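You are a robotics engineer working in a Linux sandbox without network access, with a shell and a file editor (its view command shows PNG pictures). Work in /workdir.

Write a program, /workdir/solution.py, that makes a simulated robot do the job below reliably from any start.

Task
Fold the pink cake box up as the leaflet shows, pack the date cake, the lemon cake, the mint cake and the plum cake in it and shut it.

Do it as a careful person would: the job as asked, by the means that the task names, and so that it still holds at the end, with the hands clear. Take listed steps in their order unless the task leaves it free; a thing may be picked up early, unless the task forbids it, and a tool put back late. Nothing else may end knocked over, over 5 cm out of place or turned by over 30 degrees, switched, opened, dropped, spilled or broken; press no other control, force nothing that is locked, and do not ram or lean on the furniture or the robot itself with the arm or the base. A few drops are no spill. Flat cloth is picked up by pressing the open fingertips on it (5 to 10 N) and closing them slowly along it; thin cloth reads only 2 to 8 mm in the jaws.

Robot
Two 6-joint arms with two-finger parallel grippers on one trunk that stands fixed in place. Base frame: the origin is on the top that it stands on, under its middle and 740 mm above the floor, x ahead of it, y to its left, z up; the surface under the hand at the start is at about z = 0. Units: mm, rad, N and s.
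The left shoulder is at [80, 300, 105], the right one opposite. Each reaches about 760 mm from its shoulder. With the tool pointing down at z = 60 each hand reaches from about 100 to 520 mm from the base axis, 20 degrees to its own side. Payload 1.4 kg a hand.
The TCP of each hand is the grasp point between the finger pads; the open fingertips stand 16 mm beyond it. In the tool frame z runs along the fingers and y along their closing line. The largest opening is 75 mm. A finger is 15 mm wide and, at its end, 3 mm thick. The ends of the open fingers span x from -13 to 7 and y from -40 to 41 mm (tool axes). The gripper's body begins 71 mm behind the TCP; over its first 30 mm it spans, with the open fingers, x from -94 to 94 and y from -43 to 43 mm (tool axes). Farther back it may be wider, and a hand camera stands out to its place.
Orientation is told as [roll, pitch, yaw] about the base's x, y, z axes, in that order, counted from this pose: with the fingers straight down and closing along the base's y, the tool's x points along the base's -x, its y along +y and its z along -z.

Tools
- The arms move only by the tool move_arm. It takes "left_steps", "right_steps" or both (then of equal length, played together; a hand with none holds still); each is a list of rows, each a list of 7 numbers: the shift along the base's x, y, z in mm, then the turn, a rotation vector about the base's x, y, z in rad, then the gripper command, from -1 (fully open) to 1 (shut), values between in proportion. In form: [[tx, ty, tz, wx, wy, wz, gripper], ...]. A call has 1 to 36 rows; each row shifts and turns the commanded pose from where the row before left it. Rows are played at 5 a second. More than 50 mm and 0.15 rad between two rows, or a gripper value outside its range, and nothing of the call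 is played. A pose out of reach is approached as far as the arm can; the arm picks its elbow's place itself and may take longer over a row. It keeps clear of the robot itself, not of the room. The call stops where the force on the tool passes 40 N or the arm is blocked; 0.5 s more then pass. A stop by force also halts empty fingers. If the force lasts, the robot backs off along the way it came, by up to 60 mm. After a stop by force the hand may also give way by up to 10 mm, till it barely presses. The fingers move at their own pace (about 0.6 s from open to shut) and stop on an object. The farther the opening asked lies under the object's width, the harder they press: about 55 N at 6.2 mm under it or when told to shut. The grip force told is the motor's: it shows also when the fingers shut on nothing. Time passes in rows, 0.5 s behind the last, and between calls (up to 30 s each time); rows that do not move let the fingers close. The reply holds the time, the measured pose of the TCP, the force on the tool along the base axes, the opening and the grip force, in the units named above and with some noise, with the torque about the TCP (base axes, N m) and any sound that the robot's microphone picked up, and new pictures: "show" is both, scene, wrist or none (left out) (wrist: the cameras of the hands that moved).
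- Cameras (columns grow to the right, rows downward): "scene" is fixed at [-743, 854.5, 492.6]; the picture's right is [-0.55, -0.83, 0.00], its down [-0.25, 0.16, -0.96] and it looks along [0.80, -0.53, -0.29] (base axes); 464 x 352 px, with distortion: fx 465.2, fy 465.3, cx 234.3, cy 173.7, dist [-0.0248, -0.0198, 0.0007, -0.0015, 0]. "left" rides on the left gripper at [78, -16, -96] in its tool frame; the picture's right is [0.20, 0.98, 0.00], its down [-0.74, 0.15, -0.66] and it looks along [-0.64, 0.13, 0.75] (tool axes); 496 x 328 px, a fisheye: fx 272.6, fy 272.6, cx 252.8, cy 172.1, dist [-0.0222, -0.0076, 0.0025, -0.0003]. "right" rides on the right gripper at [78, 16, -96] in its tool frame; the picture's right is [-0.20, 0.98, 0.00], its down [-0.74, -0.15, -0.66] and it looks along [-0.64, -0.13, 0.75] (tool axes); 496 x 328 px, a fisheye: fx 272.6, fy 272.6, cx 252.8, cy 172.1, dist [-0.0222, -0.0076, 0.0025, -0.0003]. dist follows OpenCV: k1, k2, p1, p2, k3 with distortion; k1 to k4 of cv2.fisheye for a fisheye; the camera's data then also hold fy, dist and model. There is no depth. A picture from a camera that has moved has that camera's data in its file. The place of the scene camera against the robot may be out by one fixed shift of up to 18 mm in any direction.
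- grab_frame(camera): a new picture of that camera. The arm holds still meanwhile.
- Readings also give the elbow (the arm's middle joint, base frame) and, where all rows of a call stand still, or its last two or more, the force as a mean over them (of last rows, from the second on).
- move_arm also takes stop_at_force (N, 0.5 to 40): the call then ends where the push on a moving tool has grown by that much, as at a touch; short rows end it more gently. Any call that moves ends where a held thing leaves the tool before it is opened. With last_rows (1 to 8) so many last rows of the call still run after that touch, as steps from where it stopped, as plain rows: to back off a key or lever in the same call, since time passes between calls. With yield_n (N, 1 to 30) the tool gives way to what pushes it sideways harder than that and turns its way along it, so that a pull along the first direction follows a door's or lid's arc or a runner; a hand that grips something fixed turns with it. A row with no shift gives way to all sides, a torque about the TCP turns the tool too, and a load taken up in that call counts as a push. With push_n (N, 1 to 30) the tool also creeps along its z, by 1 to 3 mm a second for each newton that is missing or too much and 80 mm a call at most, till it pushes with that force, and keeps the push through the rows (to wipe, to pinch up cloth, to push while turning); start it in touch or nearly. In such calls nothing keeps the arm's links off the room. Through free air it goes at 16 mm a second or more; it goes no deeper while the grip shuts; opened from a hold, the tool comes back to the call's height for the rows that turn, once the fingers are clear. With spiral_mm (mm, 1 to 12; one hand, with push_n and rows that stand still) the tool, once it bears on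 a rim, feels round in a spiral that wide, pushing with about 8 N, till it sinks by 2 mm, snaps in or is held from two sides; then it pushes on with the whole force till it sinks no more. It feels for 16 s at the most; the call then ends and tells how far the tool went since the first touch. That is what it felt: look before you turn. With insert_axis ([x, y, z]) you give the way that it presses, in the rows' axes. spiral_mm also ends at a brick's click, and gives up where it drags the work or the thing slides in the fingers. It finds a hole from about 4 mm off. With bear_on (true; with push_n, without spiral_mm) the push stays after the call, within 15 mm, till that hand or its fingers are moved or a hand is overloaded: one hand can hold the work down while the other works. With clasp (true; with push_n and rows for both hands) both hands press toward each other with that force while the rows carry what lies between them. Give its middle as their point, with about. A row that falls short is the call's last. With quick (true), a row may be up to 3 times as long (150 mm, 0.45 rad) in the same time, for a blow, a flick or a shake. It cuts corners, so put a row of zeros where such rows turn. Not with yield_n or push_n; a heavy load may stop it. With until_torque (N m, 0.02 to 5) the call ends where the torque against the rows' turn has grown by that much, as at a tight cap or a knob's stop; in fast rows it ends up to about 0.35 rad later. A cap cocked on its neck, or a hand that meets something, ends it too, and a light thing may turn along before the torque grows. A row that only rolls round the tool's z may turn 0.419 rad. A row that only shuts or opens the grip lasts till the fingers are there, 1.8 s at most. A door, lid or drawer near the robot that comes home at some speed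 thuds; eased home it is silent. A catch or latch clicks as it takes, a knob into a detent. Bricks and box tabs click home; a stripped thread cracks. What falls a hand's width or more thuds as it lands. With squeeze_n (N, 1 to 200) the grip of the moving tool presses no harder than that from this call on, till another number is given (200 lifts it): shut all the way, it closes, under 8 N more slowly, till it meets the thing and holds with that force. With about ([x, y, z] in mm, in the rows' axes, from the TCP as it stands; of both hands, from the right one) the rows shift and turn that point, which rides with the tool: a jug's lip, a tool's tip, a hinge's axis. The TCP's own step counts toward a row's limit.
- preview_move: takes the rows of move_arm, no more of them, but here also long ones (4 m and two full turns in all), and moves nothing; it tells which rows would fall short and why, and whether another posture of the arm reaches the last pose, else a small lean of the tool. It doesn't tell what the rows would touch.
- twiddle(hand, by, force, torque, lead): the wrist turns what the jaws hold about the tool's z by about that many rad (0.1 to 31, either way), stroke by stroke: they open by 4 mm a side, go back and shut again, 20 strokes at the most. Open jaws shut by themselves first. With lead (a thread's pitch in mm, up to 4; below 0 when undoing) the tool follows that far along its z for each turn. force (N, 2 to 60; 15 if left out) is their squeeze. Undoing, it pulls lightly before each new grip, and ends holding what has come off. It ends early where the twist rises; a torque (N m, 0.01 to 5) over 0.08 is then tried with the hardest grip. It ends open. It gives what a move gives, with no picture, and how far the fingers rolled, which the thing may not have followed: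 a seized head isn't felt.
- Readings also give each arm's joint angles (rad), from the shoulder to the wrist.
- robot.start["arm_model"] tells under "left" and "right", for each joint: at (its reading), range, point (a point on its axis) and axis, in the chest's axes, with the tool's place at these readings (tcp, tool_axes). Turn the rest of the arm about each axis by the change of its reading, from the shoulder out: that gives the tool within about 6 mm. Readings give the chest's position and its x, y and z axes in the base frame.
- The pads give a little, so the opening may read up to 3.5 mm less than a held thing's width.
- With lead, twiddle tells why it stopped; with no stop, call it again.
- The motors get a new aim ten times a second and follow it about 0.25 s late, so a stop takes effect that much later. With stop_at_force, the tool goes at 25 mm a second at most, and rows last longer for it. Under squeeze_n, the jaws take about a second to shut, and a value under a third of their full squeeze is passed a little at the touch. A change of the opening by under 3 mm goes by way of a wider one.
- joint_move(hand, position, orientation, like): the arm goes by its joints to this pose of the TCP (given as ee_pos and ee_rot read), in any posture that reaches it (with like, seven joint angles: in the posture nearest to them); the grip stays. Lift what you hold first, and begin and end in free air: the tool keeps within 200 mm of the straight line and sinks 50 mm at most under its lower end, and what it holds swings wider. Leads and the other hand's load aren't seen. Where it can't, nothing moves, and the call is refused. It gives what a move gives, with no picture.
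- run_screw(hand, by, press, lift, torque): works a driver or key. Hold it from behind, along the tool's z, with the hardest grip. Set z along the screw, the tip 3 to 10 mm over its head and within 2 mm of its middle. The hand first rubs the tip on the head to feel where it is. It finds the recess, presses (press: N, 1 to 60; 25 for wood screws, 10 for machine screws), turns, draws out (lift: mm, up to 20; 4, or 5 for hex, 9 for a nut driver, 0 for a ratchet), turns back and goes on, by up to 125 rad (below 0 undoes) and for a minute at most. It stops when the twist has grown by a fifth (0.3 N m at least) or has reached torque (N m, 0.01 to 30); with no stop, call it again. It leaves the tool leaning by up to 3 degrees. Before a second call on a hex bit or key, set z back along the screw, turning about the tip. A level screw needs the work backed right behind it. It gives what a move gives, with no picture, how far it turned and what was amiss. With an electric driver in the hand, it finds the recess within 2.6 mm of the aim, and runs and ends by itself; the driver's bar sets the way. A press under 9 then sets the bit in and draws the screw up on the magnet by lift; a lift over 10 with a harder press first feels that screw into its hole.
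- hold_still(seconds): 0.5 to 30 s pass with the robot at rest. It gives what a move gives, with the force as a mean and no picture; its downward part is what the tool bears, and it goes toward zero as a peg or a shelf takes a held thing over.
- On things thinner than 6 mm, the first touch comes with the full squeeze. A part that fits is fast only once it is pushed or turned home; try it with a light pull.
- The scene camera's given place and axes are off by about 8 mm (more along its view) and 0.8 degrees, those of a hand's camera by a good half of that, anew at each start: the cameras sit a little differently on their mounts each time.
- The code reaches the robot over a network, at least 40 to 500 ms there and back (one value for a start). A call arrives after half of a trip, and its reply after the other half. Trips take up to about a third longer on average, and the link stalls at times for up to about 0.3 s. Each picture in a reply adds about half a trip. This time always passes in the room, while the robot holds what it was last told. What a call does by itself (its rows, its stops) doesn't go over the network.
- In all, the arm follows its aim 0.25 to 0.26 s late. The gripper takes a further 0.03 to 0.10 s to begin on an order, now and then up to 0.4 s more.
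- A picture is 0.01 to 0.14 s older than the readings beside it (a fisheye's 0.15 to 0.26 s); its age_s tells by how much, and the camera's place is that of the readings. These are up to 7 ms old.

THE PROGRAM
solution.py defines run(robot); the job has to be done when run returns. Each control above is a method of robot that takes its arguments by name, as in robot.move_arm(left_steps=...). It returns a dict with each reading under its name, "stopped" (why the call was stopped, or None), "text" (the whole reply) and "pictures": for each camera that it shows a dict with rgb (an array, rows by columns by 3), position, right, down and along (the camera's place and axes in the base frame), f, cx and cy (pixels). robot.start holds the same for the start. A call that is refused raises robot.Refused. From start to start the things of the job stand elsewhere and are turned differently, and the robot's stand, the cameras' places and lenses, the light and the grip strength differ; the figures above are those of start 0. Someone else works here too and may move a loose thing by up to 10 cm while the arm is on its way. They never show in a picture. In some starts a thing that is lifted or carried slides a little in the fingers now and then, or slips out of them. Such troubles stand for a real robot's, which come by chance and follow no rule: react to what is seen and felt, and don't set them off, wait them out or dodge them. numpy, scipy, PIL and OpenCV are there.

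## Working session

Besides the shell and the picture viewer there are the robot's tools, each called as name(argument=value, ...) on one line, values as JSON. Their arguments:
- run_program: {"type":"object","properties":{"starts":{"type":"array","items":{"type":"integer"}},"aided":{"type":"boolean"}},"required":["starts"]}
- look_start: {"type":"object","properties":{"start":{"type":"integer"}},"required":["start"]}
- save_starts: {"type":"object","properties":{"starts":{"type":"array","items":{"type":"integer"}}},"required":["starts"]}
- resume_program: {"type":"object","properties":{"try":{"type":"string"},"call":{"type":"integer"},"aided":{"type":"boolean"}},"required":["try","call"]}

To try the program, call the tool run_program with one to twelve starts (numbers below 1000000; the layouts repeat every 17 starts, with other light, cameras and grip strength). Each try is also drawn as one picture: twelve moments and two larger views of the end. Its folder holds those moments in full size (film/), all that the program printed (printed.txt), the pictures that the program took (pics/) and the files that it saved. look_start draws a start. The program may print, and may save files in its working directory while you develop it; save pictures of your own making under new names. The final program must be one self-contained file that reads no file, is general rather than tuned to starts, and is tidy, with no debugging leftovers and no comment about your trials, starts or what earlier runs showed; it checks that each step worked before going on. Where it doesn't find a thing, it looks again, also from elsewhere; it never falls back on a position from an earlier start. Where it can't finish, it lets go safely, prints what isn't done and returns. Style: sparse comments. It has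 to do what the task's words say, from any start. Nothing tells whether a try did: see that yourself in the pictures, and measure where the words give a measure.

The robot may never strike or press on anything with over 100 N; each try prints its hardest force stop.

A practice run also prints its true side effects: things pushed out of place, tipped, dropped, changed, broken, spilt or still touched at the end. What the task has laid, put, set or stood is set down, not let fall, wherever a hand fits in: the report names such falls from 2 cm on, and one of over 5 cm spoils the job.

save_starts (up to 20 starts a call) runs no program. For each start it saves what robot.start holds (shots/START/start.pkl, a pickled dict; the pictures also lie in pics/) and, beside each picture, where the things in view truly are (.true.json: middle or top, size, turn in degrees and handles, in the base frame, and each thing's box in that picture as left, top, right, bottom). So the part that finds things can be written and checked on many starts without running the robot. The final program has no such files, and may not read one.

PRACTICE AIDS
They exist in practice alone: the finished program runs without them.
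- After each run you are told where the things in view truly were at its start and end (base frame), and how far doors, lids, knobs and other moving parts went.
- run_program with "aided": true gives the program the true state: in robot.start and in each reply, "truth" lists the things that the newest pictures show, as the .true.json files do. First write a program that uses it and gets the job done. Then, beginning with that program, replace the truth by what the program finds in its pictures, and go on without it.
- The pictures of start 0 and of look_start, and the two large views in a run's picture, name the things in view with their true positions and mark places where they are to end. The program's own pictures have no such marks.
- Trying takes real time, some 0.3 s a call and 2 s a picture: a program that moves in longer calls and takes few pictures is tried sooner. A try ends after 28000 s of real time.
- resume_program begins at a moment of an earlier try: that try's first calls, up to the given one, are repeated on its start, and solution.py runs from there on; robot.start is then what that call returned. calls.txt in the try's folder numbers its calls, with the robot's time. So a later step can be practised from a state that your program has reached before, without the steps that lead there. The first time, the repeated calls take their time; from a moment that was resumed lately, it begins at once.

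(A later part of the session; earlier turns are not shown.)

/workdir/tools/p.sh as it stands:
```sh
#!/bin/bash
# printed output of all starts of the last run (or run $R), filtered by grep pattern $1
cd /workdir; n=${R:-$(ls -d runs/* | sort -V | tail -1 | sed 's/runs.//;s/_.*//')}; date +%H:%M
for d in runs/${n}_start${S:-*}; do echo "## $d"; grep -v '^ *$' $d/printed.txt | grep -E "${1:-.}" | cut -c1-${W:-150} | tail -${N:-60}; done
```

```bash
cd /workdir && R=132 S=351 N=900 W=190 tools/p.sh | tail -90 | cut -c1-190
```

```text
   #475 see l 0.81 h0.3 (340,16,21)
   #481 see l 0.39 h1.8 (340,16,21)
   #483 see l 0.82 h0.3 (314,5,22)
   #489 see l 0.64 h0.4 (312,4,21)
   #495 see l 0.18 h1.8 (312,4,21)
   #497 see l 0.43 h3.2 (312,4,21)
   #499 see l 0.57 h7.4 (312,4,21)
   #501 see l 0.81 h0.4 (278,-9,23)
   #505 see l 0.56 h2.0 (278,-9,23)
   #507 see l 0.72 h0.2 (275,-13,24)
   #513 see l 0.25 h1.8 (275,-13,24)
   #515 see l 0.27 h3.1 (275,-13,24)
   #517 see l 0.79 h0.4 (214,-42,27)
   #523 see l 0.77 h1.1 (192,-49,26)
   #525 see l 0.57 h1.1 (192,-49,26)
   #527 see l 0.76 h0.2 (187,-58,27)
   #533 see l 0.25 h1.7 (187,-58,27)
   #535 see l 0.62 h2.8 (187,-58,27)
   #537 see l 0.75 h0.3 (143,-87,30)
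   #541 see l 0.81 h0.8 (142,-87,30) tuck 105~3
   #547 see l 0.69 h0.6 (127,-95,33)
   #552 see l 0.51 h1.9 (127,-95,33)
   #554 see l 0.58 h2.9 (127,-95,33)
   #556 see l 0.65 h0.3 (94,-94,50)
  TROUBLE #556 the flap does not stay in ['shut']
   #561 see r 0.55 h6.3 (94,-94,50) lid 35~25 back 55~20 tuck 93~12
   #562 see r 0.58 h6.7 (94,-94,50) lid 35~25 back 55~20 tuck 93~12
   #563 see r 0.57 h9.2 (94,-94,50) lid 35~25 back 55~20 tuck 93~12
   #564 see r 0.34 h18.0 (94,-94,50) lid 35~26 back 55~21 tuck 93~14
   #565 see r 0.41 h24.5 (94,-94,50) lid 35~27 back 55~23 tuck 93~16
   #566 see r 0.32 h29.6 (94,-94,50) lid 35~30 back 55~26 tuck 93~20
  TROUBLE in recover #566 the box is not seen plainly
   #571 see r 0.43 h34.4 (94,-94,50) lid 35~25 back 55~20 tuck 93~12
   #572 see r 0.45 h34.5 (94,-94,50) lid 35~25 back 55~20 tuck 93~12
   #573 see r 0.40 h35.0 (94,-94,50) lid 35~25 back 55~20 tuck 93~12
   #574 see r 0.18 h38.3 (94,-94,50) lid 35~26 back 55~21 tuck 93~14
   #575 see r 0.36 h41.7 (94,-94,50) lid 35~27 back 55~23 tuck 93~16
   #576 see r 0.45 h44.8 (94,-94,50) lid 35~30 back 55~26 tuck 93~20
  TROUBLE in recover #576 the box is not seen plainly
   #581 see r 0.07 h48.2 (94,-94,50) lid 35~25 back 55~20 tuck 93~12
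   #582 see r 0.44 h48.2 (94,-94,50) lid 35~25 back 55~20 tuck 93~12
   #583 see r 0.35 h48.6 (94,-94,50) lid 35~25 back 55~20 tuck 93~12
   #584 see r 0.33 h51.0 (94,-94,50) lid 35~26 back 55~21 tuck 93~14
   #585 see r 0.00 h53.6 (94,-94,50) lid 35~27 back 55~23 tuck 93~16
   #586 see r 0.15 h56.1 (94,-94,50) lid 35~30 back 55~26 tuck 93~20
  TROUBLE in recover #586 the box is not seen plainly
   #591 see r 0.36 h59.0 (94,-94,50) lid 35~25 back 55~20 tuck 93~12
   #592 see r 0.00 h59.0 (94,-94,50) lid 35~25 back 55~20 tuck 93~12
   #593 see r 0.39 h59.3 (94,-94,50) lid 35~25 back 55~20 tuck 93~12
   #594 see r 0.01 h61.3 (94,-94,50) lid 35~26 back 55~21 tuck 93~14
   #595 see r 0.16 h63.5 (94,-94,50) lid 35~27 back 55~23 tuck 93~16
   #596 see r 0.29 h65.6 (94,-94,50) lid 35~30 back 55~26 tuck 93~20
  TROUBLE in recover #596 the box is not seen plainly
   #601 see r 0.26 h67.8 (94,-94,50) lid 35~25 back 55~20 tuck 93~12
   #602 see r 0.03 h67.8 (94,-94,50) lid 35~25 back 55~20 tuck 93~12
   #604 see r 0.16 h58.8 (94,-94,50) lid 35~25 back 55~20 tuck 93~12
   #605 see r 0.09 h60.3 (94,-94,50) lid 35~26 back 55~21 tuck 93~14
   #606 see r 0.61 h62.0 (94,-94,50) lid 35~27 back 55~23 tuck 93~16
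   #607 see r 0.00 h63.6 (94,-94,50) lid 35~30 back 55~26 tuck 93~20
  TROUBLE in recover #607 the box is not seen plainly
   #612 see r 0.85 h3.0 (112,-69,52) lid 40~4 back 58~3 tuck 93~12
   #613 see r 0.85 h3.0 (113,-69,52) lid 41~3 back 58~2 tuck 93~12
   #614 see r 0.85 h3.0 (113,-69,52) lid 41~2 back 58~2 tuck 93~12
   #615 see r 0.85 h3.0 (113,-69,52) lid 41~2 back 58~2 tuck 93~12
   #616 see r 0.85 h3.0 (113,-69,52) lid 41~2 back 58~2 tuck 93~12
   #617 see r 0.85 h3.0 (113,-69,52) lid 41~2 back 58~2 tuck 93~12
  TROUBLE in recover #617 the box is not seen plainly
   #622 see r 0.84 h6.3 (114,-69,51) lid 35~25 back 55~20 tuck 93~12
   #623 see r 0.84 h6.3 (114,-69,51) lid 35~25 back 55~20 tuck 93~12
   #624 see r 0.84 h6.3 (114,-69,51) lid 35~25 back 55~20 tuck 93~12
   #625 see r 0.84 h6.3 (114,-69,51) lid 35~25 back 55~20 tuck 93~12
   #626 see r 0.84 h6.3 (114,-69,51) lid 35~25 back 55~20 tuck 93~12
   #627 see r 0.84 h6.3 (114,-69,51) lid 35~25 back 55~20 tuck 93~12
  TROUBLE in recover #627 the box is not seen plainly
END   ~~~~~~~~~~~~^^^^^^
  File "solution.py", line 2635, in recover
    try: Job.recover(s, name)
         ~~~~~~~~~~~^^^^^^^^^
  File "solution.py", line 2135, in recover
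    self.after(arm, 15, **expected)
    ~~~~~~~~~~^^^^^^^^^^^^^^^^^^^^^
  File "solution.py", line 2143, in after
    return self.see(arm, *[name for name in expected if expected[name][1] > 8])
           ~~~~~~~~^^^^^^^^^^^^^^^^^^^^^^^^^^^^^^^^^^^^^^^^^^^^^^^^^^^^^^^^^^^^
  File "solution.py", line 2610, in see
    try: return Job.see(s, arm, *names)
                ~~~~~~~^^^^^^^^^^^^^^^^
  File "solution.py", line 1817, in see
    raise Trouble('the box is not seen plainly')
<run_path>.Trouble: the box is not seen plainly
```

```bash
cd /workdir && R=132 S=351 N=900 W=190 tools/p.sh | grep -n "" | sed -n '/DONE pack 4/,$p' | head -48 | cut -c1-190; echo ======; R=132 S=355 N=900 W=190 tools/p.sh | sed -n '/DONE restore/,$p' | head -70 | cut -c1-170
```

```text
175:DONE pack 4 #350 t1024 cpu151 {'back': 46, 'lid': 8, 'tuck': 69, 'bear+': 94, 'wing+': 94, 'bear-': 95, 'wing-': 91}
176:DONE restore board #350 t1024 cpu151 {'back': 46, 'lid': 8, 'tuck': 69, 'bear+': 94, 'wing+': 94, 'bear-': 95, 'wing-': 91}
177:  plan logged 0s (423,31,20) right 0 (52, 52) 90 21 (44, 0, -45)
178:   #354 see r 0.65 h0.4 (423,30,21)
179:   #356 see l 0.63 h0.3 (425,30,20)
180:   #364 see l 0.31 h3.0 (425,30,20) tuck 65~12
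181:   #366 see l 0.43 h3.0 (425,30,20) tuck 65~12
182:   #368 see l 0.86 h0.8 (400,22,22) tuck 74~3
183:   #376 see l 0.42 h1.9 (400,22,22)
184:   #378 see l 0.36 h2.8 (400,22,22)
185:   #380 see l 0.62 h6.4 (400,22,22)
186:   #382 see l 0.73 h3.4 (383,16,22)
187:   #384 see l 0.62 h3.4 (383,16,22)
188:   #386 see l 0.77 h0.3 (372,11,23)
189:   #390 see l 0.78 h0.3 (369,11,23) tuck 52~1
190:   #398 see l 0.00 h1.8 (369,11,23)
191:   #400 see l 0.75 h0.3 (344,4,24)
192:   #404 see l 0.65 h0.4 (341,5,25) tuck 51~1
193:   #410 see l 0.50 h1.8 (341,5,25)
194:   #412 see l 0.51 h2.8 (341,5,25)
195:   #414 see l 0.76 h0.3 (329,-1,24)
196:   #418 see l 0.59 h3.0 (329,-1,24) tuck 65~12
197:   #420 see l 0.60 h3.0 (329,-1,24) tuck 65~12
198:   #422 see l 0.68 h0.4 (329,-2,24) tuck 54~2
199:   #428 see l 0.54 h1.8 (329,-2,24)
200:   #430 see l 0.67 h0.3 (316,-9,23)
201:   #436 see l 0.59 h3.0 (316,-9,23) tuck 65~12
202:   #438 see l 0.66 h0.5 (316,-7,23) tuck 49~2
203:  TROUBLE #438 the flap does not stay in ['shut']
204:   #443 see r 0.75 h3.0 (316,-6,23) lid 43~9 back 55~5 tuck 49~12
205:   #444 see r 0.75 h3.0 (316,-6,23) lid 43~6 back 55~3 tuck 49~12
206:   #445 see r 0.75 h3.0 (316,-6,23) lid 43~5 back 55~2 tuck 49~12
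207:   #446 see r 0.75 h3.0 (316,-6,22) lid 43~4 back 55~2 tuck 49~12
208:   #448 see r 0.76 h0.4 (316,-7,23) lid 52~2 back 56~1 tuck 49~2
209:   #451 see r 0.85 h0.5 (317,-5,22)
210:  slide (317,-5,22) -> (307,1,23)
211:   #453 see r 0.86 h0.5 (306,4,21)
212:  plan logged 4s (306,4,21) right 0 (40, 38) 50 25 (33, 0, -30)
213:   #457 see r 0.85 h0.3 (305,2,21)
214:   #459 see l 0.65 h0.5 (322,5,21)
215:  TROUBLE #459 the lid sticks ['shut']
216:   #464 see l 0.77 h6.4 (342,17,21) lid 35~26 back 55~20 tuck 45~12
217:   #465 see l 0.77 h9.2 (343,17,21) lid 85~37 back 53~5 tuck 45~12
218:   #467 see l 0.84 h0.6 (340,17,21) lid 47~1 back 49~1 tuck 47~2
219:  plan logged 0s (340,17,21) right 0 (65, 20) 90 25 (33, 0, -45)
220:   #471 see r 0.72 h0.4 (341,17,21)
221:   #473 see l 0.50 h1.9 (341,17,21)
222:   #475 see l 0.81 h0.3 (340,16,21)
======
DONE restore board #453 t1291 cpu203 {'back': 45, 'lid': 9, 'tuck': 74, 'bear+': 94, 'wing+': 104, 'bear-': 95, 'wing-': 93}
  plan logged 0s (401,38,28) right -20 (52, 52) 50 20 (33, 0, -45)
   #456 see r 0.82 h0.3 (401,38,28)
   #458 see l 0.56 h1.9 (401,38,28)
   #460 see l 0.66 h0.3 (400,35,28)
   #464 stopped in row 6 (left hand): the held thing left the tool
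   #471 see l 0.62 h3.0 (400,35,28) tuck 65~12
   #473 see l 0.64 h0.5 (385,28,29) tuck 77~2
   #479 stopped in row 1 (left hand): the held thing left the tool
  TROUBLE #479 the right arm was stopped in row 1 (left hand): the held thing left the tool; the commande ['shut', 'tuck_in', 'follow', 'play']
   #484 see l 0.70 h4.4 (381,22,29) lid 53~18 back 67~13 tuck 77~12
   #486 see l 0.72 h0.4 (380,22,29) lid 52~1 back 59~1 tuck 52~2
  plan logged 0s (380,22,29) right 0 (40, 15) 90 23 (33, 0, -45)
   #490 see r 0.38 h1.5 (380,22,29)
   #492 see r 0.54 h2.9 (380,22,29)
   #494 see r 0.73 h0.3 (376,18,29)
   #497 see l 0.59 h1.9 (376,18,29)
   #499 see l 0.71 h0.3 (377,22,29)
   #505 see l 0.67 h1.1 (364,16,28)
   #507 see l 0.75 h0.3 (361,11,31)
   #513 see l 0.77 h0.6 (358,12,31) tuck 42~1
   #521 see l 0.64 h1.1 (346,4,30)
   #523 see l 0.66 h0.5 (351,5,31)
   #527 see l 0.67 h0.5 (343,1,31)
   #533 see l 0.45 h1.8 (343,1,31)
   #535 see l 0.43 h3.0 (343,1,31)
   #537 see l 0.42 h6.9 (343,1,31)
   #539 see l 0.36 h15.6 (343,1,31)
   #541 see l 0.85 h0.3 (314,-19,34)
   #547 see l 0.66 h1.0 (303,-21,33)
   #553 see l 0.23 h1.9 (303,-21,33)
   #555 see l 0.46 h3.3 (303,-21,33)
   #557 see l 0.78 h0.3 (251,-69,38)
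   #563 see l 0.84 h1.0 (241,-76,38)
   #565 see l 0.51 h1.1 (241,-76,38)
   #567 see l 0.79 h0.2 (239,-83,36)
   #572 see l 0.84 h0.8 (234,-89,37) lid 69~3
 again shut lid #572 t1633 cpu248 
  plan logged 0s (234,-89,37) right -40 (65, 20) 90 22 (33, 0, -15)
   #576 see r 0.35 h1.6 (234,-89,37)
   #578 see r 0.57 h2.7 (234,-89,37)
   #580 see r 0.72 h0.4 (271,-105,30)
 again shut lid #580 t1649 cpu254 
   #582 see l 0.75 h0.2 (269,-105,30)
  slide (269,-105,30) -> (309,-71,32)
   #584 see l 0.83 h0.2 (307,-66,34)
  plan logged 13s (307,-66,34) right -40 (52, 52) 50 23 (33, 0, -30)
   #588 see r 0.73 h0.4 (306,-67,33)
   #590 see l 0.25 h1.9 (306,-67,33)
   #592 see l 0.32 h3.0 (306,-67,33)
   #594 see l 0.69 h0.2 (350,-44,32)
  TROUBLE #594 the lid sticks ['shut']
   #599 see r 0.77 h3.2 (352,-43,32) lid 34~13 back 70~12 tuck 91~12
   #601 see r 0.69 h0.7 (341,-52,31) lid 20~2 back 85~2 tuck 36~3
  plan logged 69s (341,-52,31) right 20 (40, 15) -50 9 (25, 0, -45)
   #604 see r 0.63 h1.3 (340,-53,32)
   #606 see r 0.52 h1.6 (340,-53,32)
   #608 see r 0.55 h6.1 (340,-53,32)
   #610 see r 0.59 h15.4 (340,-53,32)
   #612 see r 0.67 h0.5 (353,-43,32)
   #615 see l 0.73 h0.3 (369,-27,34)
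  TROUBLE #615 the lid sticks ['shut']
   #620 see r 0.83 h3.0 (388,-10,34) lid 53~2 back 57~2 tuck -8~12
   #622 see r 0.87 h0.4 (386,-10,34) lid 54~2 back 58~1 tuck -9~2
   #624 see l 0.85 h0.2 (386,-10,35)
  slide (386,-10,35) -> (384,8,36)
   #626 see l 0.86 h0.2 (380,17,38)
  plan logged 3s (380,17,38) right -20 (65, 20) 90 23 (33, 0, -30)
   #630 see r 0.76 h0.4 (380,12,37)
   #632 see l 0.68 h0.4 (398,20,36)
```

View /workdir/runs/132_start351/film.png

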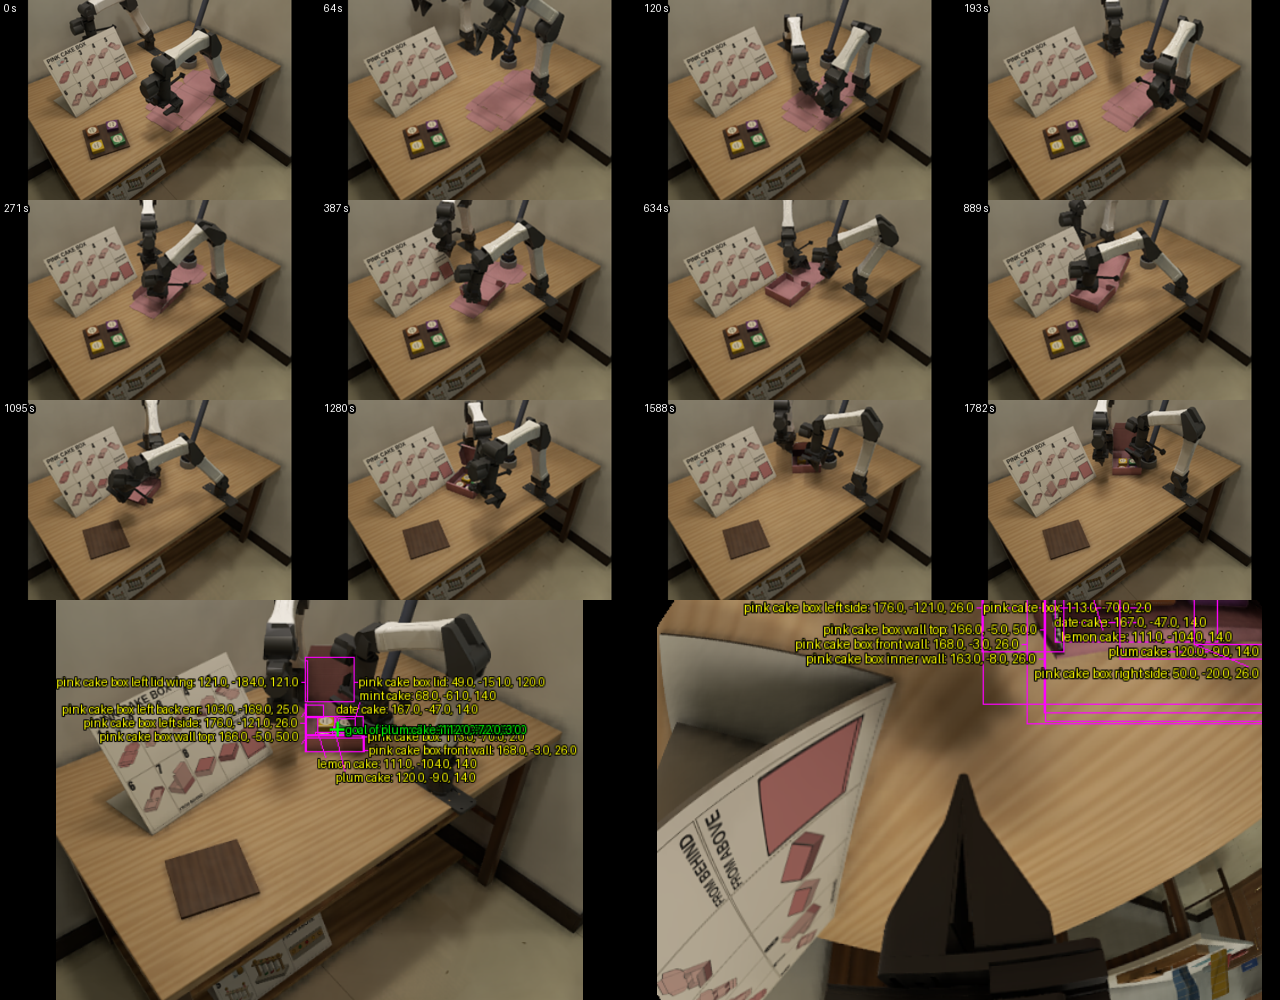

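```bash
cd /workdir && sed -n '/^def lid_frame\|^def push_way/,$p' src/ways.py; grep -n "^def \|^class \|^[A-Z_, ]* = " src/ways.py | cut -c1-150; cat src/dev.py | head -120
```

```text
def push_way(style, lid, first, last, force=0.0):
    """The shut fingers go along behind the lid while its angle and the back wall's together go from first to last.

    A lid that is bent already is pushed near its crease, so that its wings pass over the ears."""
    (bearing, tilts, roll), way = style, Way()
    for total in np.linspace(first, last, int(abs(last - first) / 10) + 2):
        F = panel_frames({'back': min(total - lid, 90), 'lid': max(total - 90, lid)})['lid']
        R = rot(bearing * DEG * Z) @ rot(-np.interp(total, (45, 160), tilts) * DEG * Y) @ rot(roll * DEG * Z) @ DOWN
        contact = np.interp(total, (115, 160), (-268, -213)) if lid < 30 else -178
        p = apply(F, vec(contact, np.interp(total, (40, 90), (-45, -15)) * np.sin(bearing * DEG), 0))
        sunk = half_tip(R, F[:3, 2]) + 35 * max(0.1 - R[:, 2] @ F[:3, 2], 0)
        way.to(p - sunk * F[:3, 2], force * F[:3, 2], R=R, speed=15)
    return way


def reach_behind(style, angles, last):
    way = push_way(style, angles['lid'], angles['back'] + angles['lid'] - 6, last, 0.8)
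    first = way.points[0]
    return joined(Way(first['R']).to(first['p'] - 60 * first['R'][:, 2]), way)


def raise_way(style, angles):
    back = push_way(style, angles['lid'], 116, 50)
    return reach_behind(style, angles, 116), back.to(back.last['p'] - 40 * back.last['R'][:, 2])


def push_styles(angles):
    """The ways to hold the hand behind the lid, dearer the more of it other than the fingertips would bear on the card."""
    totals = np.linspace(angles['back'] + angles['lid'], 180, 8)
    for style in product((0, 20, -20, 40, -40, 60, -60), ((70, 45), (65, 20), (52, 52), (40, 38), (40, 15)), (0, 50, -50, 90, -90)):
        cost = abs(style[0]) / 25
        for total in totals:
            state = dict(angles, back=min(total - angles['lid'], 90), lid=max(total - 90, angles['lid']))
            P = hand_spheres(push_way(style, angles['lid'], total, total).poses()[0], 0)
            gap = np.delete(from_panels(P, state, carried('back')) - RADII[:len(P)], (0, 1, 6, 7)).min()
            cost += 0.3 * max(-gap - 3, 0)
        if cost < 10:
            yield style, cost


def raise_task(angles):
    ways = [joined(*raise_way(style, angles)).offered(style, cost) for style, cost in push_styles(angles)]
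    states = [angles, dict(angles, back=60), dict(angles, back=90), dict(angles, back=90, lid=26)]
    return Task(ways, states, np.array(list(product((5, 30, 48), range(-50, 51, 25), [CARD]))), -14 * Z)


def guide_way(style, lid=68, tuck=75, pinch=118):
    """The jaws go over the lid's edge; they pinch its flap inward and take it down behind the front wall; they let go and leave."""
    def across(way, lid, tuck, shift=(0, 0, 0), slack=0, **changes):
        F = panel_frames({'back': 90, 'lid': lid, 'tuck': tuck})
        upper, lower = apply(F['lid'], (inward - 297) * X), apply(F['tuck'], -325 * X)
        line = unit(upper - lower)
        R = crease('front')[:3, :3] @ lean(np.arcsin(line[2]) / DEG, flip, pitch)
        p = lower + corner_drop(pitch) * np.cross(Y, line) - 15 * R[1, 2] * Y - 7 * X + shift
        way.to(p, R=R, opening=min(norm(upper - lower) + slack, WIDE), **changes)

    inward, flip, pitch = style
    over, down, leave = (Way(finger=1 - 2 * flip) for _ in range(3))
    across(over, 70, 75, 85 * X, 4)
    across(over, lid, tuck, (52, 0, 28), 4)
    across(over, lid, tuck, (12, 0, 9), 4, speed=15)
    across(over, lid + 1.5, tuck, force=-1.5 * Z, speed=4)
    for angle in (tuck + pinch) / 2, pinch, pinch, pinch:
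        across(down, lid + 2, angle, force=-1.5 * Z, speed=4)
    across(down, 81, pinch - 4, force=-2 * Z, speed=6)
    for _ in range(2):
        across(leave, 81, 110, 3 * Z, 12)
    across(leave, 81, 110, (23, 0, 42), 12, speed=10)
    across(leave, 70, 75, 85 * X, 4, speed=25)
    return over, down, leave


def guide_offers(*state, spurned=()):
    return [joined(*guide_way(style, *state)).offered(style, abs(style[0] - 33) / 4 + abs(style[2] + 10) / 15 + 30 * (style[1:] in spurned))
            for style in product((33, 25, 44), (0, 1), (-45, -30, -15, 0, 15, 28))]


def shut_task(angles):
    ways = [reach_behind(style, angles, 180).to(force=-8 * Z).offered(style, cost) for style, cost in push_styles(angles)]
    task = Task(ways, [angles, dict(angles, back=90)], vec(70, 0, 60)[None])
    task.helpers = guide_offers()
    return task
3:SPRING, TORQUE = 2.6, 190.0
5:FLAPS = {'side+': (48, 0, 14.5), 'side-': (48, 0, 14.5), 'front': (99, 0, 10), 'wing+': (38.5, -14, 14.5), 'wing-': (38.5, 14, 14.5), 'tuck': (40, 0
8:def lean(t, flip, pitch=0):
13:def arc(a):
17:def corner_drop(pitch):
21:def half_tip(R, direction):
25:def edge_turns(w):
31:def nudge_way(w, R, push):
38:def pry_way(w, R, push):
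48:def sweep_way(w, R, start, top):
65:def spots_on(name, inset=16, step=24):
72:def flap_spots(name, asides):
77:def pry_task(name, angles, spurned):
79:    H = crease(name, middle)
87:def sweep_task(name, angles, top):
89:    H = crease(name, middle)
92:        R = rot(-t * DEG * X) @ rot(pitch * DEG * Y) @ rot(roll * DEG * Z) @ DOWN
98:def clear_ways(ways, angles, touched):
108:def ear_way(name, flip, start, top):
112:            T = panel_frames({name: a, PANELS[name][0]: upright})[name] @ grip
126:EAR_BEND = {'f': 122, 'b': 160}
129:def ear_task(name, angles):
139:BROKEN = vec(9, 26)
142:def front_edge(front, bend):
147:def crimp_way(flip, pitch, front, bend, depth=24):
168:def roll_way(flip, pitch, front, bend, depth=24):
184:def fork_way(flip, pitch, inward=27):
191:def straddle_way(flip, pitch):
195:def pinch_way(flip, pitch, squeeze=6):
204:def seat_way(flip, pitch):
212:def front_task(make, angles, panels):
213:    H = crease('front')
221:def wall_grip(name, along, t, flip, pitch):
226:def tilt_way(grip, top):
230:            T = turn_about(vec(-86.5, 0, 1.5), -a * DEG * Y) @ grip
239:def tilt_task(angles):
247:def push_way(style, lid, first, last, force=0.0):
253:        F = panel_frames({'back': min(total - lid, 90), 'lid': max(total - 90, lid)})['lid']
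254:        R = rot(bearing * DEG * Z) @ rot(-np.interp(total, (45, 160), tilts) * DEG * Y) @ rot(roll * DEG * Z) @ DOWN
262:def reach_behind(style, angles, last):
268:def raise_way(style, angles):
273:def push_styles(angles):
280:            P = hand_spheres(push_way(style, angles['lid'], total, total).poses()[0], 0)
287:def raise_task(angles):
293:def guide_way(style, lid=68, tuck=75, pinch=118):
296:        F = panel_frames({'back': 90, 'lid': lid, 'tuck': tuck})
299:        R = crease('front')[:3, :3] @ lean(np.arcsin(line[2]) / DEG, flip, pitch)
319:def guide_offers(*state, spurned=()):
324:def shut_task(angles):

import pickle, glob, os, traceback
np.set_printoptions(precision=1, suppress=True, linewidth=170)
PARTS = {'right side': 'side+', 'left side': 'side-', 'right front ear': 'fear+', 'left front ear': 'fear-', 'right back ear': 'bear+', 'left back ear': 'bear-', 'front wall': 'front', 'wall top': 'top', 'inner wall': 'inner', 'back wall': 'back', 'lid': 'lid', 'right lid wing': 'wing+', 'left lid wing': 'wing-', 'lid flap': 'tuck'}

def xyh(B): return '(%.0f,%.0f,%.0f)' % (B[0, 3], B[1, 3], heading(B) / DEG)

class Spy:
    """wraps the robot: logs calls, keeps the truth"""
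    def __init__(s, robot):
        s.robot = robot; s.start = robot.start
        if s.start.get('time', 1) > 0: s.start = dict(s.start if 'left_ee_pos' in s.start else robot.hold_still(seconds=0.5), pictures=pickle.load(open('/workdir/shots/1/start.pkl', 'rb'))['pictures'], truth=[])
        s.extra = int('left_ee_pos' not in robot.start); s.Refused = robot.Refused
        s.quiet = False; s.n = 0; s.log = []; s.known = {}; s.things = {}; s.B = None; s.marks = {}
        s.see(s.start)
    def __getattr__(s, name):
        def call(**kw):
            r = getattr(s.robot, name)(**kw); s.n += 1
            s.log.append(dict(r, n=s.n, call=name, kw=kw))
            extra = [l for l in r['text'].split('\n') if not l.startswith(('right_', 'left_', 'chest', 'time', 'left joints', 'right joints', 'stops so far')) and 'picture' not in l.lower() and not l.startswith(('truth', 'truly'))]
            if extra and name != 'grab_frame': print('   #%d' % s.n, *[e.replace('; the commanded pose is now the measured one', '')[:200] for e in extra][:3])
            if r.get('pictures'): s.see(r)
            return r
        return call
    def see(s, r):
        o = []; s.fresh = set()
        for t in r.get('truth', []):
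            s.things[t['name']] = t
            if t['name'] == 'pink cake box':
                B = flat(*t['centre'][:2], (t['yaw'] - 90) * DEG)
                if s.B is None or xyh(B) != xyh(s.B) or t.get('tilt'): o.insert(0, f"box {xyh(B)}" + (f" tilt {t['tilt']}" if t.get('tilt') else ''))
                s.B = B
            elif 'now' in t:
                k = PARTS.get(t['name'][14:], t['name'])
                if abs(t['now'] - s.known.get(k, 0)) > 0.9: o.append(f"{k}:{t['now']:.0f}")
                s.known[k] = t['now']; s.fresh.add(k)
        if o and not s.quiet: print('   #%d truth' % s.n, ', '.join(o))

class Dev(Job):
    def __init__(s, robot):
        s.spy = Spy(robot)
        Job.__init__(s, s.spy)
        s.L, s.R = s.arms['left'], s.arms['right']
        globals()['D'] = s
    known = property(lambda s: s.spy.known)
    def peek(s, *cams):
        for c in cams: s.spy.grab_frame(camera=getattr(c, 'side', c))
    def snap(s, arm):
        s.spy.quiet = True; sight = Job.snap(s, arm); s.spy.quiet = False
        sight.entry = s.spy.log[-1]
        sight.entry['keep'] = dict(tag='', side=arm.side, q=sight.q, seat=arm.seat, mount=arm.mount, range=sight.range, view=sight.view.__dict__, offsets=s.belief.offsets(arm.side), things=dict(s.spy.things), known=dict(s.known), B=s.spy.B)
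        return sight
    names = (); limit = 2600
    def see(s, arm, *names):
        s.names = names
        try: return Job.see(s, arm, *names)
        finally: s.names = ()
    def report(s, sight, share):
        b = s.belief; a = s.angles; names = s.names; T = s.spy.B
        if T is None: return print('   #%d see %s %.2f h%.1f' % (s.spy.n, sight.side[0], share, b.haze(sight, names)), xyh(s.B), *['%s %.0f~%.0f' % (k, a[k], b.doubt(k)) for k in names])
        D = inv(T) @ s.B
        print('   #%d see %s %.2f h%.1f' % (s.spy.n, sight.side[0], share, b.haze(sight, names)), xyh(T), 'd(%.0f,%.0f,%.1f)' % (*D[:2, 3], heading(D) / DEG),
              *['%s %.0f(%+.0f~%.0f)' % (k, s.known.get(k, 0), a[k] - s.known.get(k, 0), b.doubt(k)) + '?' * (k not in s.spy.fresh) for k in NAMES[1:] if k in names or k in s.spy.fresh and abs(a[k] - s.known[k]) > 7])
    def arrange(s, task):
        t = time.process_time(); plan = Job.arrange(s, task); s.note('  plan ' + traceback.extract_stack()[-3].name + ' %.0fs' % (time.process_time() - t), plan); return plan
    def achieve(s, step, name):
        def logged(s, name):
            s.mark(s.spy.n)
            if s.L.reply['time'] > s.limit or s.rounds > 9: raise RuntimeError('dev limit')
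            try: done = step(s, name)
            except Trouble as e: print('  TROUBLE #%d' % s.spy.n, str(e)[:90], [f.name for f in traceback.extract_tb(e.__traceback__)][1:]); raise
            print('DONE' if done else ' again', step.__name__, name, '#%d' % s.spy.n, 't%.0f cpu%.0f' % (s.L.reply['time'], time.process_time()), {k: round(v) for k, v in (s.known or s.angles).items() if abs(v) > 1.5 and not (k in TRAY and abs(v - 90) < 4)} if done else ''); return done
        Job.achieve(s, logged, name)
    def insist(s, arm, way, **o):
        Job.insist(s, arm, way, **o)
        parts = {'front': ('front', 'top', 'inner', 'fear+', 'fear-'), 'lid': ('back', 'lid', 'tuck')}.get(s.steps[0][2])
        if parts and s.spy.B is not None:
            s.spy.quiet = True; s.peek(arm); s.spy.quiet = False
            print('   #%d ins' % s.spy.n, xyh(s.spy.B), *['%s %.0f' % (k, s.known.get(k, 0)) + '?' * (k not in s.spy.fresh) for k in parts], 'miss', (s.B[:3, :3].T @ arm.miss).round(), 'F', (s.B[:3, :3].T @ arm.force).round(), 'o%.0f' % arm.opening)
    def recover(s, name):
        try: Job.recover(s, name)
        except Trouble as e: print('  TROUBLE in recover #%d' % s.spy.n, str(e)[:90]); raise
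    def note_cake(s, name, C, *a):
        t = s.spy.things.get(name + ' cake'); Job.note_cake(s, name, C, *a)
        print('   #%d cake' % s.spy.n, name, xyh(C), 'z%.0f' % C[2, 3], 'in' + xyh(s.packed[name]) if name in s.packed else '', *(['true', vec(*t['centre']) - 11 * Z, t['yaw'], t.get('tilt') or ''] if t else []))
    def find_board(s, guess):
        T = Job.find_board(s, guess); t = s.spy.things.get('cake board')
        print('  board #%d' % s.spy.n, 'guess', xyh(guess), 'seen', xyh(T), *(['true', t['centre'][:2], t['yaw']] if t else [])); return T
    def carry(s, name, side, place, pick, drop):
        print('  carry', name, side, xyh(inv(s.B) @ place), 'tilt %.0f' % (np.arccos(-pick[2, 2]) / DEG)); Job.carry(s, name, side, place, pick, drop)
    def note(s, tag, plan):
        print(tag, xyh(plan.B), plan.side, *['z%s x%s' % (v[:3, 2], v[:3, 0]) if isinstance(v, np.ndarray) and v.ndim == 2 else '%.0f' % v if isinstance(v, float) else v for v in (plan.way.style if isinstance(plan.way.style, tuple) else [plan.way.style])], round(plan.score), '' if plan.hold is None else plan.hold.style if isinstance(plan.hold, Way) else 'hold %s' % apply(inv(plan.B) @ plan.hold, TIP)[:2].round())
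    def mark(s, tag):
        own = {k: v for k, v in s.__dict__.items() if k not in ('robot', 'spy', 'arms', 'L', 'R', 'holding', 'belief', 'steps')}
        s.spy.marks[tag] = pickle.dumps(dict(n=s.spy.n, known=dict(s.known), things=dict(s.spy.things), B=s.spy.B, holding=s.holding and s.holding.side, belief=s.belief.__dict__, own=dict(own, room={k: v for k, v in s.room.__dict__.items() if k != 'belief'}), left=len(s.steps),
                                arms={h: {k: v for k, v in a.__dict__.items() if k not in ('robot', 'other', 'belief', 'view', 'rest')} for h, a in s.arms.items()}))
    def resume(s, run, tag):
        m = pickle.loads(pickle.load(open(f'/workdir/runs/{run}/marks.pkl', 'rb'))[tag])
        s.spy.n, s.spy.known, s.spy.things, s.spy.B = m['n'] + s.spy.extra, m['known'], m['things'], m['B']
        s.belief.__dict__.update(m['belief']); s.steps = s.steps[-m['left']:]
        for h, a in s.arms.items(): a.__dict__.update(m['arms'][h])
        s.__dict__.update(m['own']); s.room = Room.__new__(Room); s.room.__dict__.update(m['own']['room'], belief=s.belief); s.holding = m['holding'] and s.arms[m['holding']]
    def rep(s, arm, H, tag=''):
        w = arm.at; p = apply(inv(H), arm.tip(w['finger']))
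        print('   #%d' % s.spy.n, tag, 'tip', p, 'err', p - apply(inv(H), w['p']), 'F', (H[:3, :3].T @ arm.force).round(), 'o', arm.opening, 'g', arm.reply[arm.side + '_grip_force'])
    def stepwise(s, arm, way, H, cuts=None, cams=None):
        cuts = range(1, len(way.points)) if cuts is None else cuts
        for i, j in zip([0, *cuts], [*cuts, None]):
            s.insist(arm, way[i:j].placed(H))
            s.rep(arm, H); s.peek(*(cams or [arm]))

_update, _stir = Belief.update, Belief.stir
def _logged_update(b, sight):
    prior = pickle.dumps(b.__dict__); share = _update(b, sight)
    if b is D.belief and hasattr(sight, 'entry'):
        sight.entry['keep'].update(prior=prior, post=pickle.dumps(b.__dict__), share=share, names=D.names); D.report(sight, share)
    return share
def _logged_stir(b, shift, B=None, creases=0.0):
    if B is not None and shift: print('  slide', xyh(b.box(b.x)[0]), '->', xyh(B))
    _stir(b, shift, B, creases)
```

```bash
cd /workdir && for s in 342 343 344 345 346 348 350 353 354; do echo == $s; R=132 S=$s N=900 W=190 tools/p.sh | sed -n '/DONE restore/,$p' | head -30 | cut -c1-130; done
```

```text
== 342
DONE restore board #444 t1334 cpu284 {'back': 42, 'lid': 6, 'tuck': 81, 'bear+': 95, 'wing+': 106, 'bear-': 95, 'wing-': 95}
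  plan logged 0s (382,115,34) right 0 (40, 38) 90 17 (33, 0, -45)
   #448 see r 0.63 h0.5 (384,118,34)
   #450 see l 0.71 h0.3 (380,118,34)
   #455 see l 0.70 h0.8 (375,118,34)
   #458 see l 0.76 h0.9 (374,118,34)
   #463 see l 0.83 h0.3 (378,113,34) lid 92~1
DONE shut lid #463 t1389 cpu288 {'back': 90, 'lid': 92, 'tuck': 72, 'bear+': 95, 'wing+': 106, 'bear-': 95, 'wing-': 95}
END all done
== 343
DONE restore board #372 t993 cpu98 {'back': 45, 'lid': 9, 'tuck': 76, 'bear+': 95, 'wing+': 92, 'bear-': 94, 'wing-': 99}
  plan logged 0s (374,-147,-59) left -40 (70, 45) 0 23 (33, 1, -45)
   #376 see l 0.83 h0.3 (374,-152,-59)
   #378 see r 0.64 h0.3 (370,-150,-60)
   #383 see r 0.76 h0.8 (364,-144,-59)
   #386 see r 0.82 h0.9 (362,-145,-60) tuck 76~2
   #391 see r 0.82 h0.9 (362,-146,-60)
   #396 see r 0.81 h0.6 (368,-139,-60) lid 92~3
DONE shut lid #396 t1066 cpu103 {'back': 90, 'lid': 92, 'tuck': 76, 'bear+': 95, 'wing+': 93, 'bear-': 94, 'wing-': 99}
END all done
== 344
DONE restore board #465 t1244 cpu127 {'back': 43, 'lid': 9, 'tuck': 72, 'bear+': 95, 'wing+': 96, 'bear-': 89, 'wing-': 104}
  plan logged 0s (382,202,45) right 0 (40, 38) 90 22 (33, 0, -45)
   #469 see r 0.72 h0.4 (384,200,45)
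   #471 see l 0.70 h0.5 (380,201,45)
   #476 see l 0.71 h1.0 (379,195,44)
   #481 see l 0.75 h1.3 (378,195,44)
   #483 see l 0.82 h0.2 (378,194,45)
   #488 see l 0.82 h0.4 (377,194,45) lid 90~2
DONE shut lid #488 t1317 cpu131 {'back': 92, 'lid': 90, 'tuck': 73, 'bear+': 95, 'wing+': 96, 'bear-': 89, 'wing-': 104}
END all done
== 345
DONE restore board #527 t1565 cpu210 {'back': 42, 'lid': 8, 'tuck': 85, 'bear+': 94, 'wing+': 94, 'bear-': 88, 'wing-': 100}
   #529 see l 0.81 h0.3 (374,153,17)
  slide (374,153,17) -> (376,159,22)
   #531 see l 0.81 h0.3 (372,165,21)
  plan logged 6s (372,165,21) right 20 (40, 38) 90 8 (44, 0, -45)
   #535 see r 0.66 h0.4 (375,167,22)
   #537 see l 0.56 h1.9 (375,167,22)
   #539 see l 0.72 h0.3 (378,161,21)
   #545 see l 0.77 h0.9 (376,162,21)
   #550 see l 0.87 h0.9 (376,165,21)
   #555 see l 0.89 h0.4 (375,163,21) lid 77~1
DONE shut lid #555 t1658 cpu220 {'back': 103, 'lid': 77, 'tuck': 76, 'bear+': 94, 'wing+': 96, 'bear-': 87, 'wing-': 101}
END all done
== 346
DONE restore board #372 t1187 cpu149 {'back': 47, 'lid': 7, 'tuck': 81, 'bear+': 98, 'wing+': 92, 'bear-': 97, 'wing-': 103}
  plan logged 0s (389,123,34) right 0 (40, 38) 90 24 (33, 0, -45)
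   #376 see r 0.63 h0.4 (388,123,33)
   #378 see l 0.63 h0.5 (389,127,33)
   #383 see l 0.76 h1.0 (384,126,33)
   #388 see l 0.76 h0.9 (383,127,33)
   #393 see l 0.83 h0.3 (386,123,34) lid 90~1
DONE shut lid #393 t1263 cpu153 {'back': 92, 'lid': 90, 'tuck': 72, 'bear+': 98, 'wing+': 81, 'bear-': 97, 'wing-': 103}
END all done
== 348
DONE restore board #420 t1169 cpu128 {'back': 43, 'lid': 6, 'tuck': 69, 'bear+': 95, 'wing+': 92, 'bear-': 91, 'wing-': 98}
  plan logged 0s (359,122,34) right 0 (40, 38) 50 21 (25, 0, -45)
   #424 see r 0.68 h0.4 (360,123,35)
   #426 see l 0.76 h0.4 (359,123,34)
   #433 see l 0.66 h1.0 (346,114,33)
   #435 see l 0.85 h0.3 (345,108,35)
   #441 see l 0.74 h1.0 (340,108,34)
   #443 see l 0.80 h0.3 (340,106,35)
   #448 see l 0.90 h0.3 (342,106,35) lid 93~1
DONE shut lid #448 t1262 cpu134 {'back': 87, 'lid': 93, 'tuck': 85, 'bear+': 95, 'wing+': 92, 'bear-': 91, 'wing-': 98}
END all done
== 350
DONE restore board #427 t1296 cpu159 {'back': 46, 'lid': 9, 'tuck': 76, 'bear+': 96, 'wing+': 96, 'bear-': 90, 'wing-': 92}
  plan logged 0s (354,211,45) right 0 (40, 38) 90 24 (33, 0, -45)
   #431 see r 0.77 h0.5 (358,210,45)
   #433 see l 0.74 h0.3 (355,212,45)
   #438 see l 0.73 h0.9 (351,208,45)
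   #443 see l 0.81 h1.0 (350,206,45)
   #445 see l 0.88 h0.2 (351,205,45)
   #450 see l 0.80 h0.6 (350,207,45) lid 90~2
DONE shut lid #450 t1374 cpu164 {'back': 93, 'lid': 90, 'tuck': 74, 'bear+': 96, 'wing+': 96, 'bear-': 89, 'wing-': 92}
END all done
== 353
DONE restore board #409 t1081 cpu109 {'back': 44, 'lid': 10, 'tuck': 73, 'bear+': 96, 'wing+': 92, 'bear-': 94, 'wing-': 93}
   #411 see r 0.79 h0.2 (350,-95,-41)
  slide (350,-95,-41) -> (355,-99,-45)
   #413 see r 0.83 h0.2 (353,-101,-43)
  plan logged 8s (353,-101,-43) left -60 (52, 52) 50 17 (33, 1, -45)
   #417 see l 0.78 h0.5 (351,-100,-43)
   #419 see r 0.64 h0.3 (354,-120,-36)
   #425 see r 0.58 h1.7 (354,-120,-36)
   #427 see r 0.86 h0.2 (346,-117,-36)
   #433 see r 0.75 h0.9 (344,-118,-36)
   #438 see r 0.85 h0.2 (346,-118,-35) lid 93~1
DONE shut lid #438 t1178 cpu123 {'back': 90, 'lid': 93, 'tuck': 85, 'bear+': 95, 'wing+': 92, 'bear-': 91, 'wing-': 92}
END all done
== 354
DONE restore board #405 t1089 cpu98 {'back': 45, 'lid': 10, 'tuck': 80, 'bear+': 95, 'wing+': 101, 'bear-': 95, 'wing-': 97}
  plan logged 0s (375,186,50) right -20 (52, 52) 50 22 (33, 0, -30)
   #409 see r 0.82 h0.3 (373,182,50)
   #411 see l 0.63 h0.3 (373,186,50)
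   #416 see l 0.85 h0.7 (366,176,50)
   #421 see l 0.87 h0.9 (366,176,51)
   #426 see l 0.71 h0.5 (370,178,51) lid 93~2
DONE shut lid #426 t1165 cpu104 {'back': 89, 'lid': 93, 'tuck': 85, 'bear+': 96, 'wing+': 101, 'bear-': 95, 'wing-': 97}
END all done
```

```bash
cd /workdir && cat /tmp/c1.py; python3 /tmp/c1.py 132 351 352 376; cat tools/v.py | head -40; python3 tools/v.py 132 351 354 356 364 368
```

```text
exec(open('/workdir/tools/lib.py').read())
r,s,a,b=map(int,sys.argv[1:5])
for e in log((r,s)):
    if a<=e['n']<=b and e['call']=='move_arm':
        h='left' if 'left_steps' in e['kw'] else 'right'; T=read_pose(e,h); rows=np.array(e['kw'][h+'_steps'])
        print(e['n'],h[0],len(rows),'cmd',rows[:,:3].sum(0).round(),'tip',apply(T,TIP).round(),'tilt %.0f'%(np.arccos(-T[2,2])/DEG),'F',np.round(e[h+'_ft_force']),'q',inverse(h,T,RECKONED)[0].round(2),(e['stopped'] or '')[:40])
        if e['stopped'] and len(sys.argv)>5: print(np.cumsum(rows[:,:3],0).round())
352 l 7 cmd [ 143. -139.  -14.] tip [545.  81.  99.] tilt 48 F [-5.  1. -1.] q [ 0.25  0.69  1.07  0.89  0.87 -0.83] 
353 r 18 cmd [-229.   11.   -2.] tip [168. -56. 169.] tilt 54 F [0. 0. 1.] q [ 1.76 -0.19  2.06  1.04  2.49 -0.24] 
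355 r 30 cmd [234.  87. -92.] tip [410.  31.  95.] tilt 56 F [1. 1. 2.] q [ 1.03  0.28  1.99  0.02  2.1  -1.11] 
357 l 11 cmd [-93. -35.   2.] tip [466.  46. 104.] tilt 47 F [ 2. -1.  2.] q [ 0.39  0.36  1.58  0.6   0.97 -0.71] 
358 l 15 cmd [ 11.   9. -49.] tip [464.  47.  78.] tilt 56 F [-2.  2.  5.] q [ 0.28  0.66  1.26  0.93  0.63 -0.69] 
359 l 23 cmd [-2. -1.  0.] tip [463.  47.  80.] tilt 57 F [1. 2. 5.] q [ 0.28  0.68  1.23  0.96  0.61 -0.69] 
360 l 22 cmd [-2. -1.  1.] tip [459.  45.  80.] tilt 57 F [-4.  2.  6.] q [ 0.28  0.67  1.25  0.95  0.61 -0.67] 
361 l 12 cmd [83. 29. 47.] tip [543.  77.  94.] tilt 47 F [-1.  0.  0.] q [ 0.25  0.72  1.04  0.92  0.86 -0.84] 
362 r 2 cmd [ 6.  3. 20.] tip [410.  29.  89.] tilt 55 F [-1. -2. -0.] q [ 1.02  0.29  1.98  0.03  2.11 -1.1 ] 
365 l 9 cmd [-46.  44.   2.] tip [498. 123.  95.] tilt 36 F [ 3. -0. -0.] q [0.16 0.67 1.1  1.07 1.   0.2 ] 
367 l 4 cmd [-7. 21. 30.] tip [492. 154. 118.] tilt 20 F [-3.  1. -1.] q [0.21 0.59 1.05 1.2  1.41 0.51] 
369 l 11 cmd [ 31. -73. -37.] tip [522.  77. 100.] tilt 49 F [-1. -0.  0.] q [ 0.25  0.66  1.12  0.92  0.82 -0.76] 
370 l 11 cmd [-74. -27. -16.] tip [453.  47.  81.] tilt 50 F [2. 0. 1.] q [ 0.34  0.47  1.52  0.69  0.79 -0.61] 
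371 l 10 cmd [  3.   6. -26.] tip [451.  47.  76.] tilt 60 F [-4.  1.  4.] q [ 0.26  0.7   1.27  0.96  0.53 -0.62] 
372 l 11 cmd [-2. -1. -1.] tip [450.  47.  76.] tilt 62 F [-0.  1.  4.] q [ 0.25  0.74  1.22  1.02  0.49 -0.63] 
373 l 11 cmd [-2. -0. -0.] tip [445.  46.  69.] tilt 63 F [ 0. -0.  2.] q [ 0.25  0.79  1.18  1.09  0.47 -0.64] 
374 r 3 cmd [-32. -20. -65.] tip [389.  21.  66.] tilt 54 F [-1. -1.  5.] q [ 1.05  0.26  2.12 -0.07  2.09 -1.09] 
375 l 12 cmd [80. 30. 53.] tip [524.  78.  98.] tilt 49 F [2. 0. 0.] q [ 0.25  0.67  1.12  0.92  0.82 -0.77] 
"""v.py run start n1 n2 ... : pictures with the posterior overlay (n+'p': prior, n+'r': raw)"""
import sys
exec(open('/workdir/tools/kept.py').read())
def entries(run,start): return {r['n']:r for r in log((run,start)) if r.get('pictures')}
def sight_at(r):
    k=r['keep']; v=View.__new__(View); v.__dict__.update(k['view'])
    s=Sight(v,k['side'],k['q'],k['seat'],75,np.array([[0,0,-500.,1]])); s.range=k['range']; return s
def belief_at(r,which='post'):
    b=Belief(); b.__dict__.update(pickle.loads(r['keep'][which])); FOOT.update(b.feet(b.x)); return b
if __name__=='__main__' and len(sys.argv)>3:
    E=entries(int(sys.argv[1]),int(sys.argv[2])); ims=[]
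    for a in sys.argv[3:]:
        r=E[int(a.strip('pr'))]
        if 'keep' in r and 'post' in r['keep'] and a[-1]!='r': ims.append(overlay(sight_at(r),belief_at(r,'prior' if a[-1]=='p' else 'post'),a))
        else:
            im=bgr(list(r['pictures'].values())[0]['rgb']).astype(float); im=cv2.resize(np.clip(im*150/np.percentile(im.max(-1),70),0,255).astype(np.uint8),(496,328)); cv2.putText(im,a,(3,320),0,.42,(0,255,255),1); ims.append(im)
    ims=[cv2.resize(i,(496,328)) for i in ims]
    sheet(ims,min(len(ims),3 if len(ims)!=4 else 2),k=float(os.environ.get('K',1)))
```

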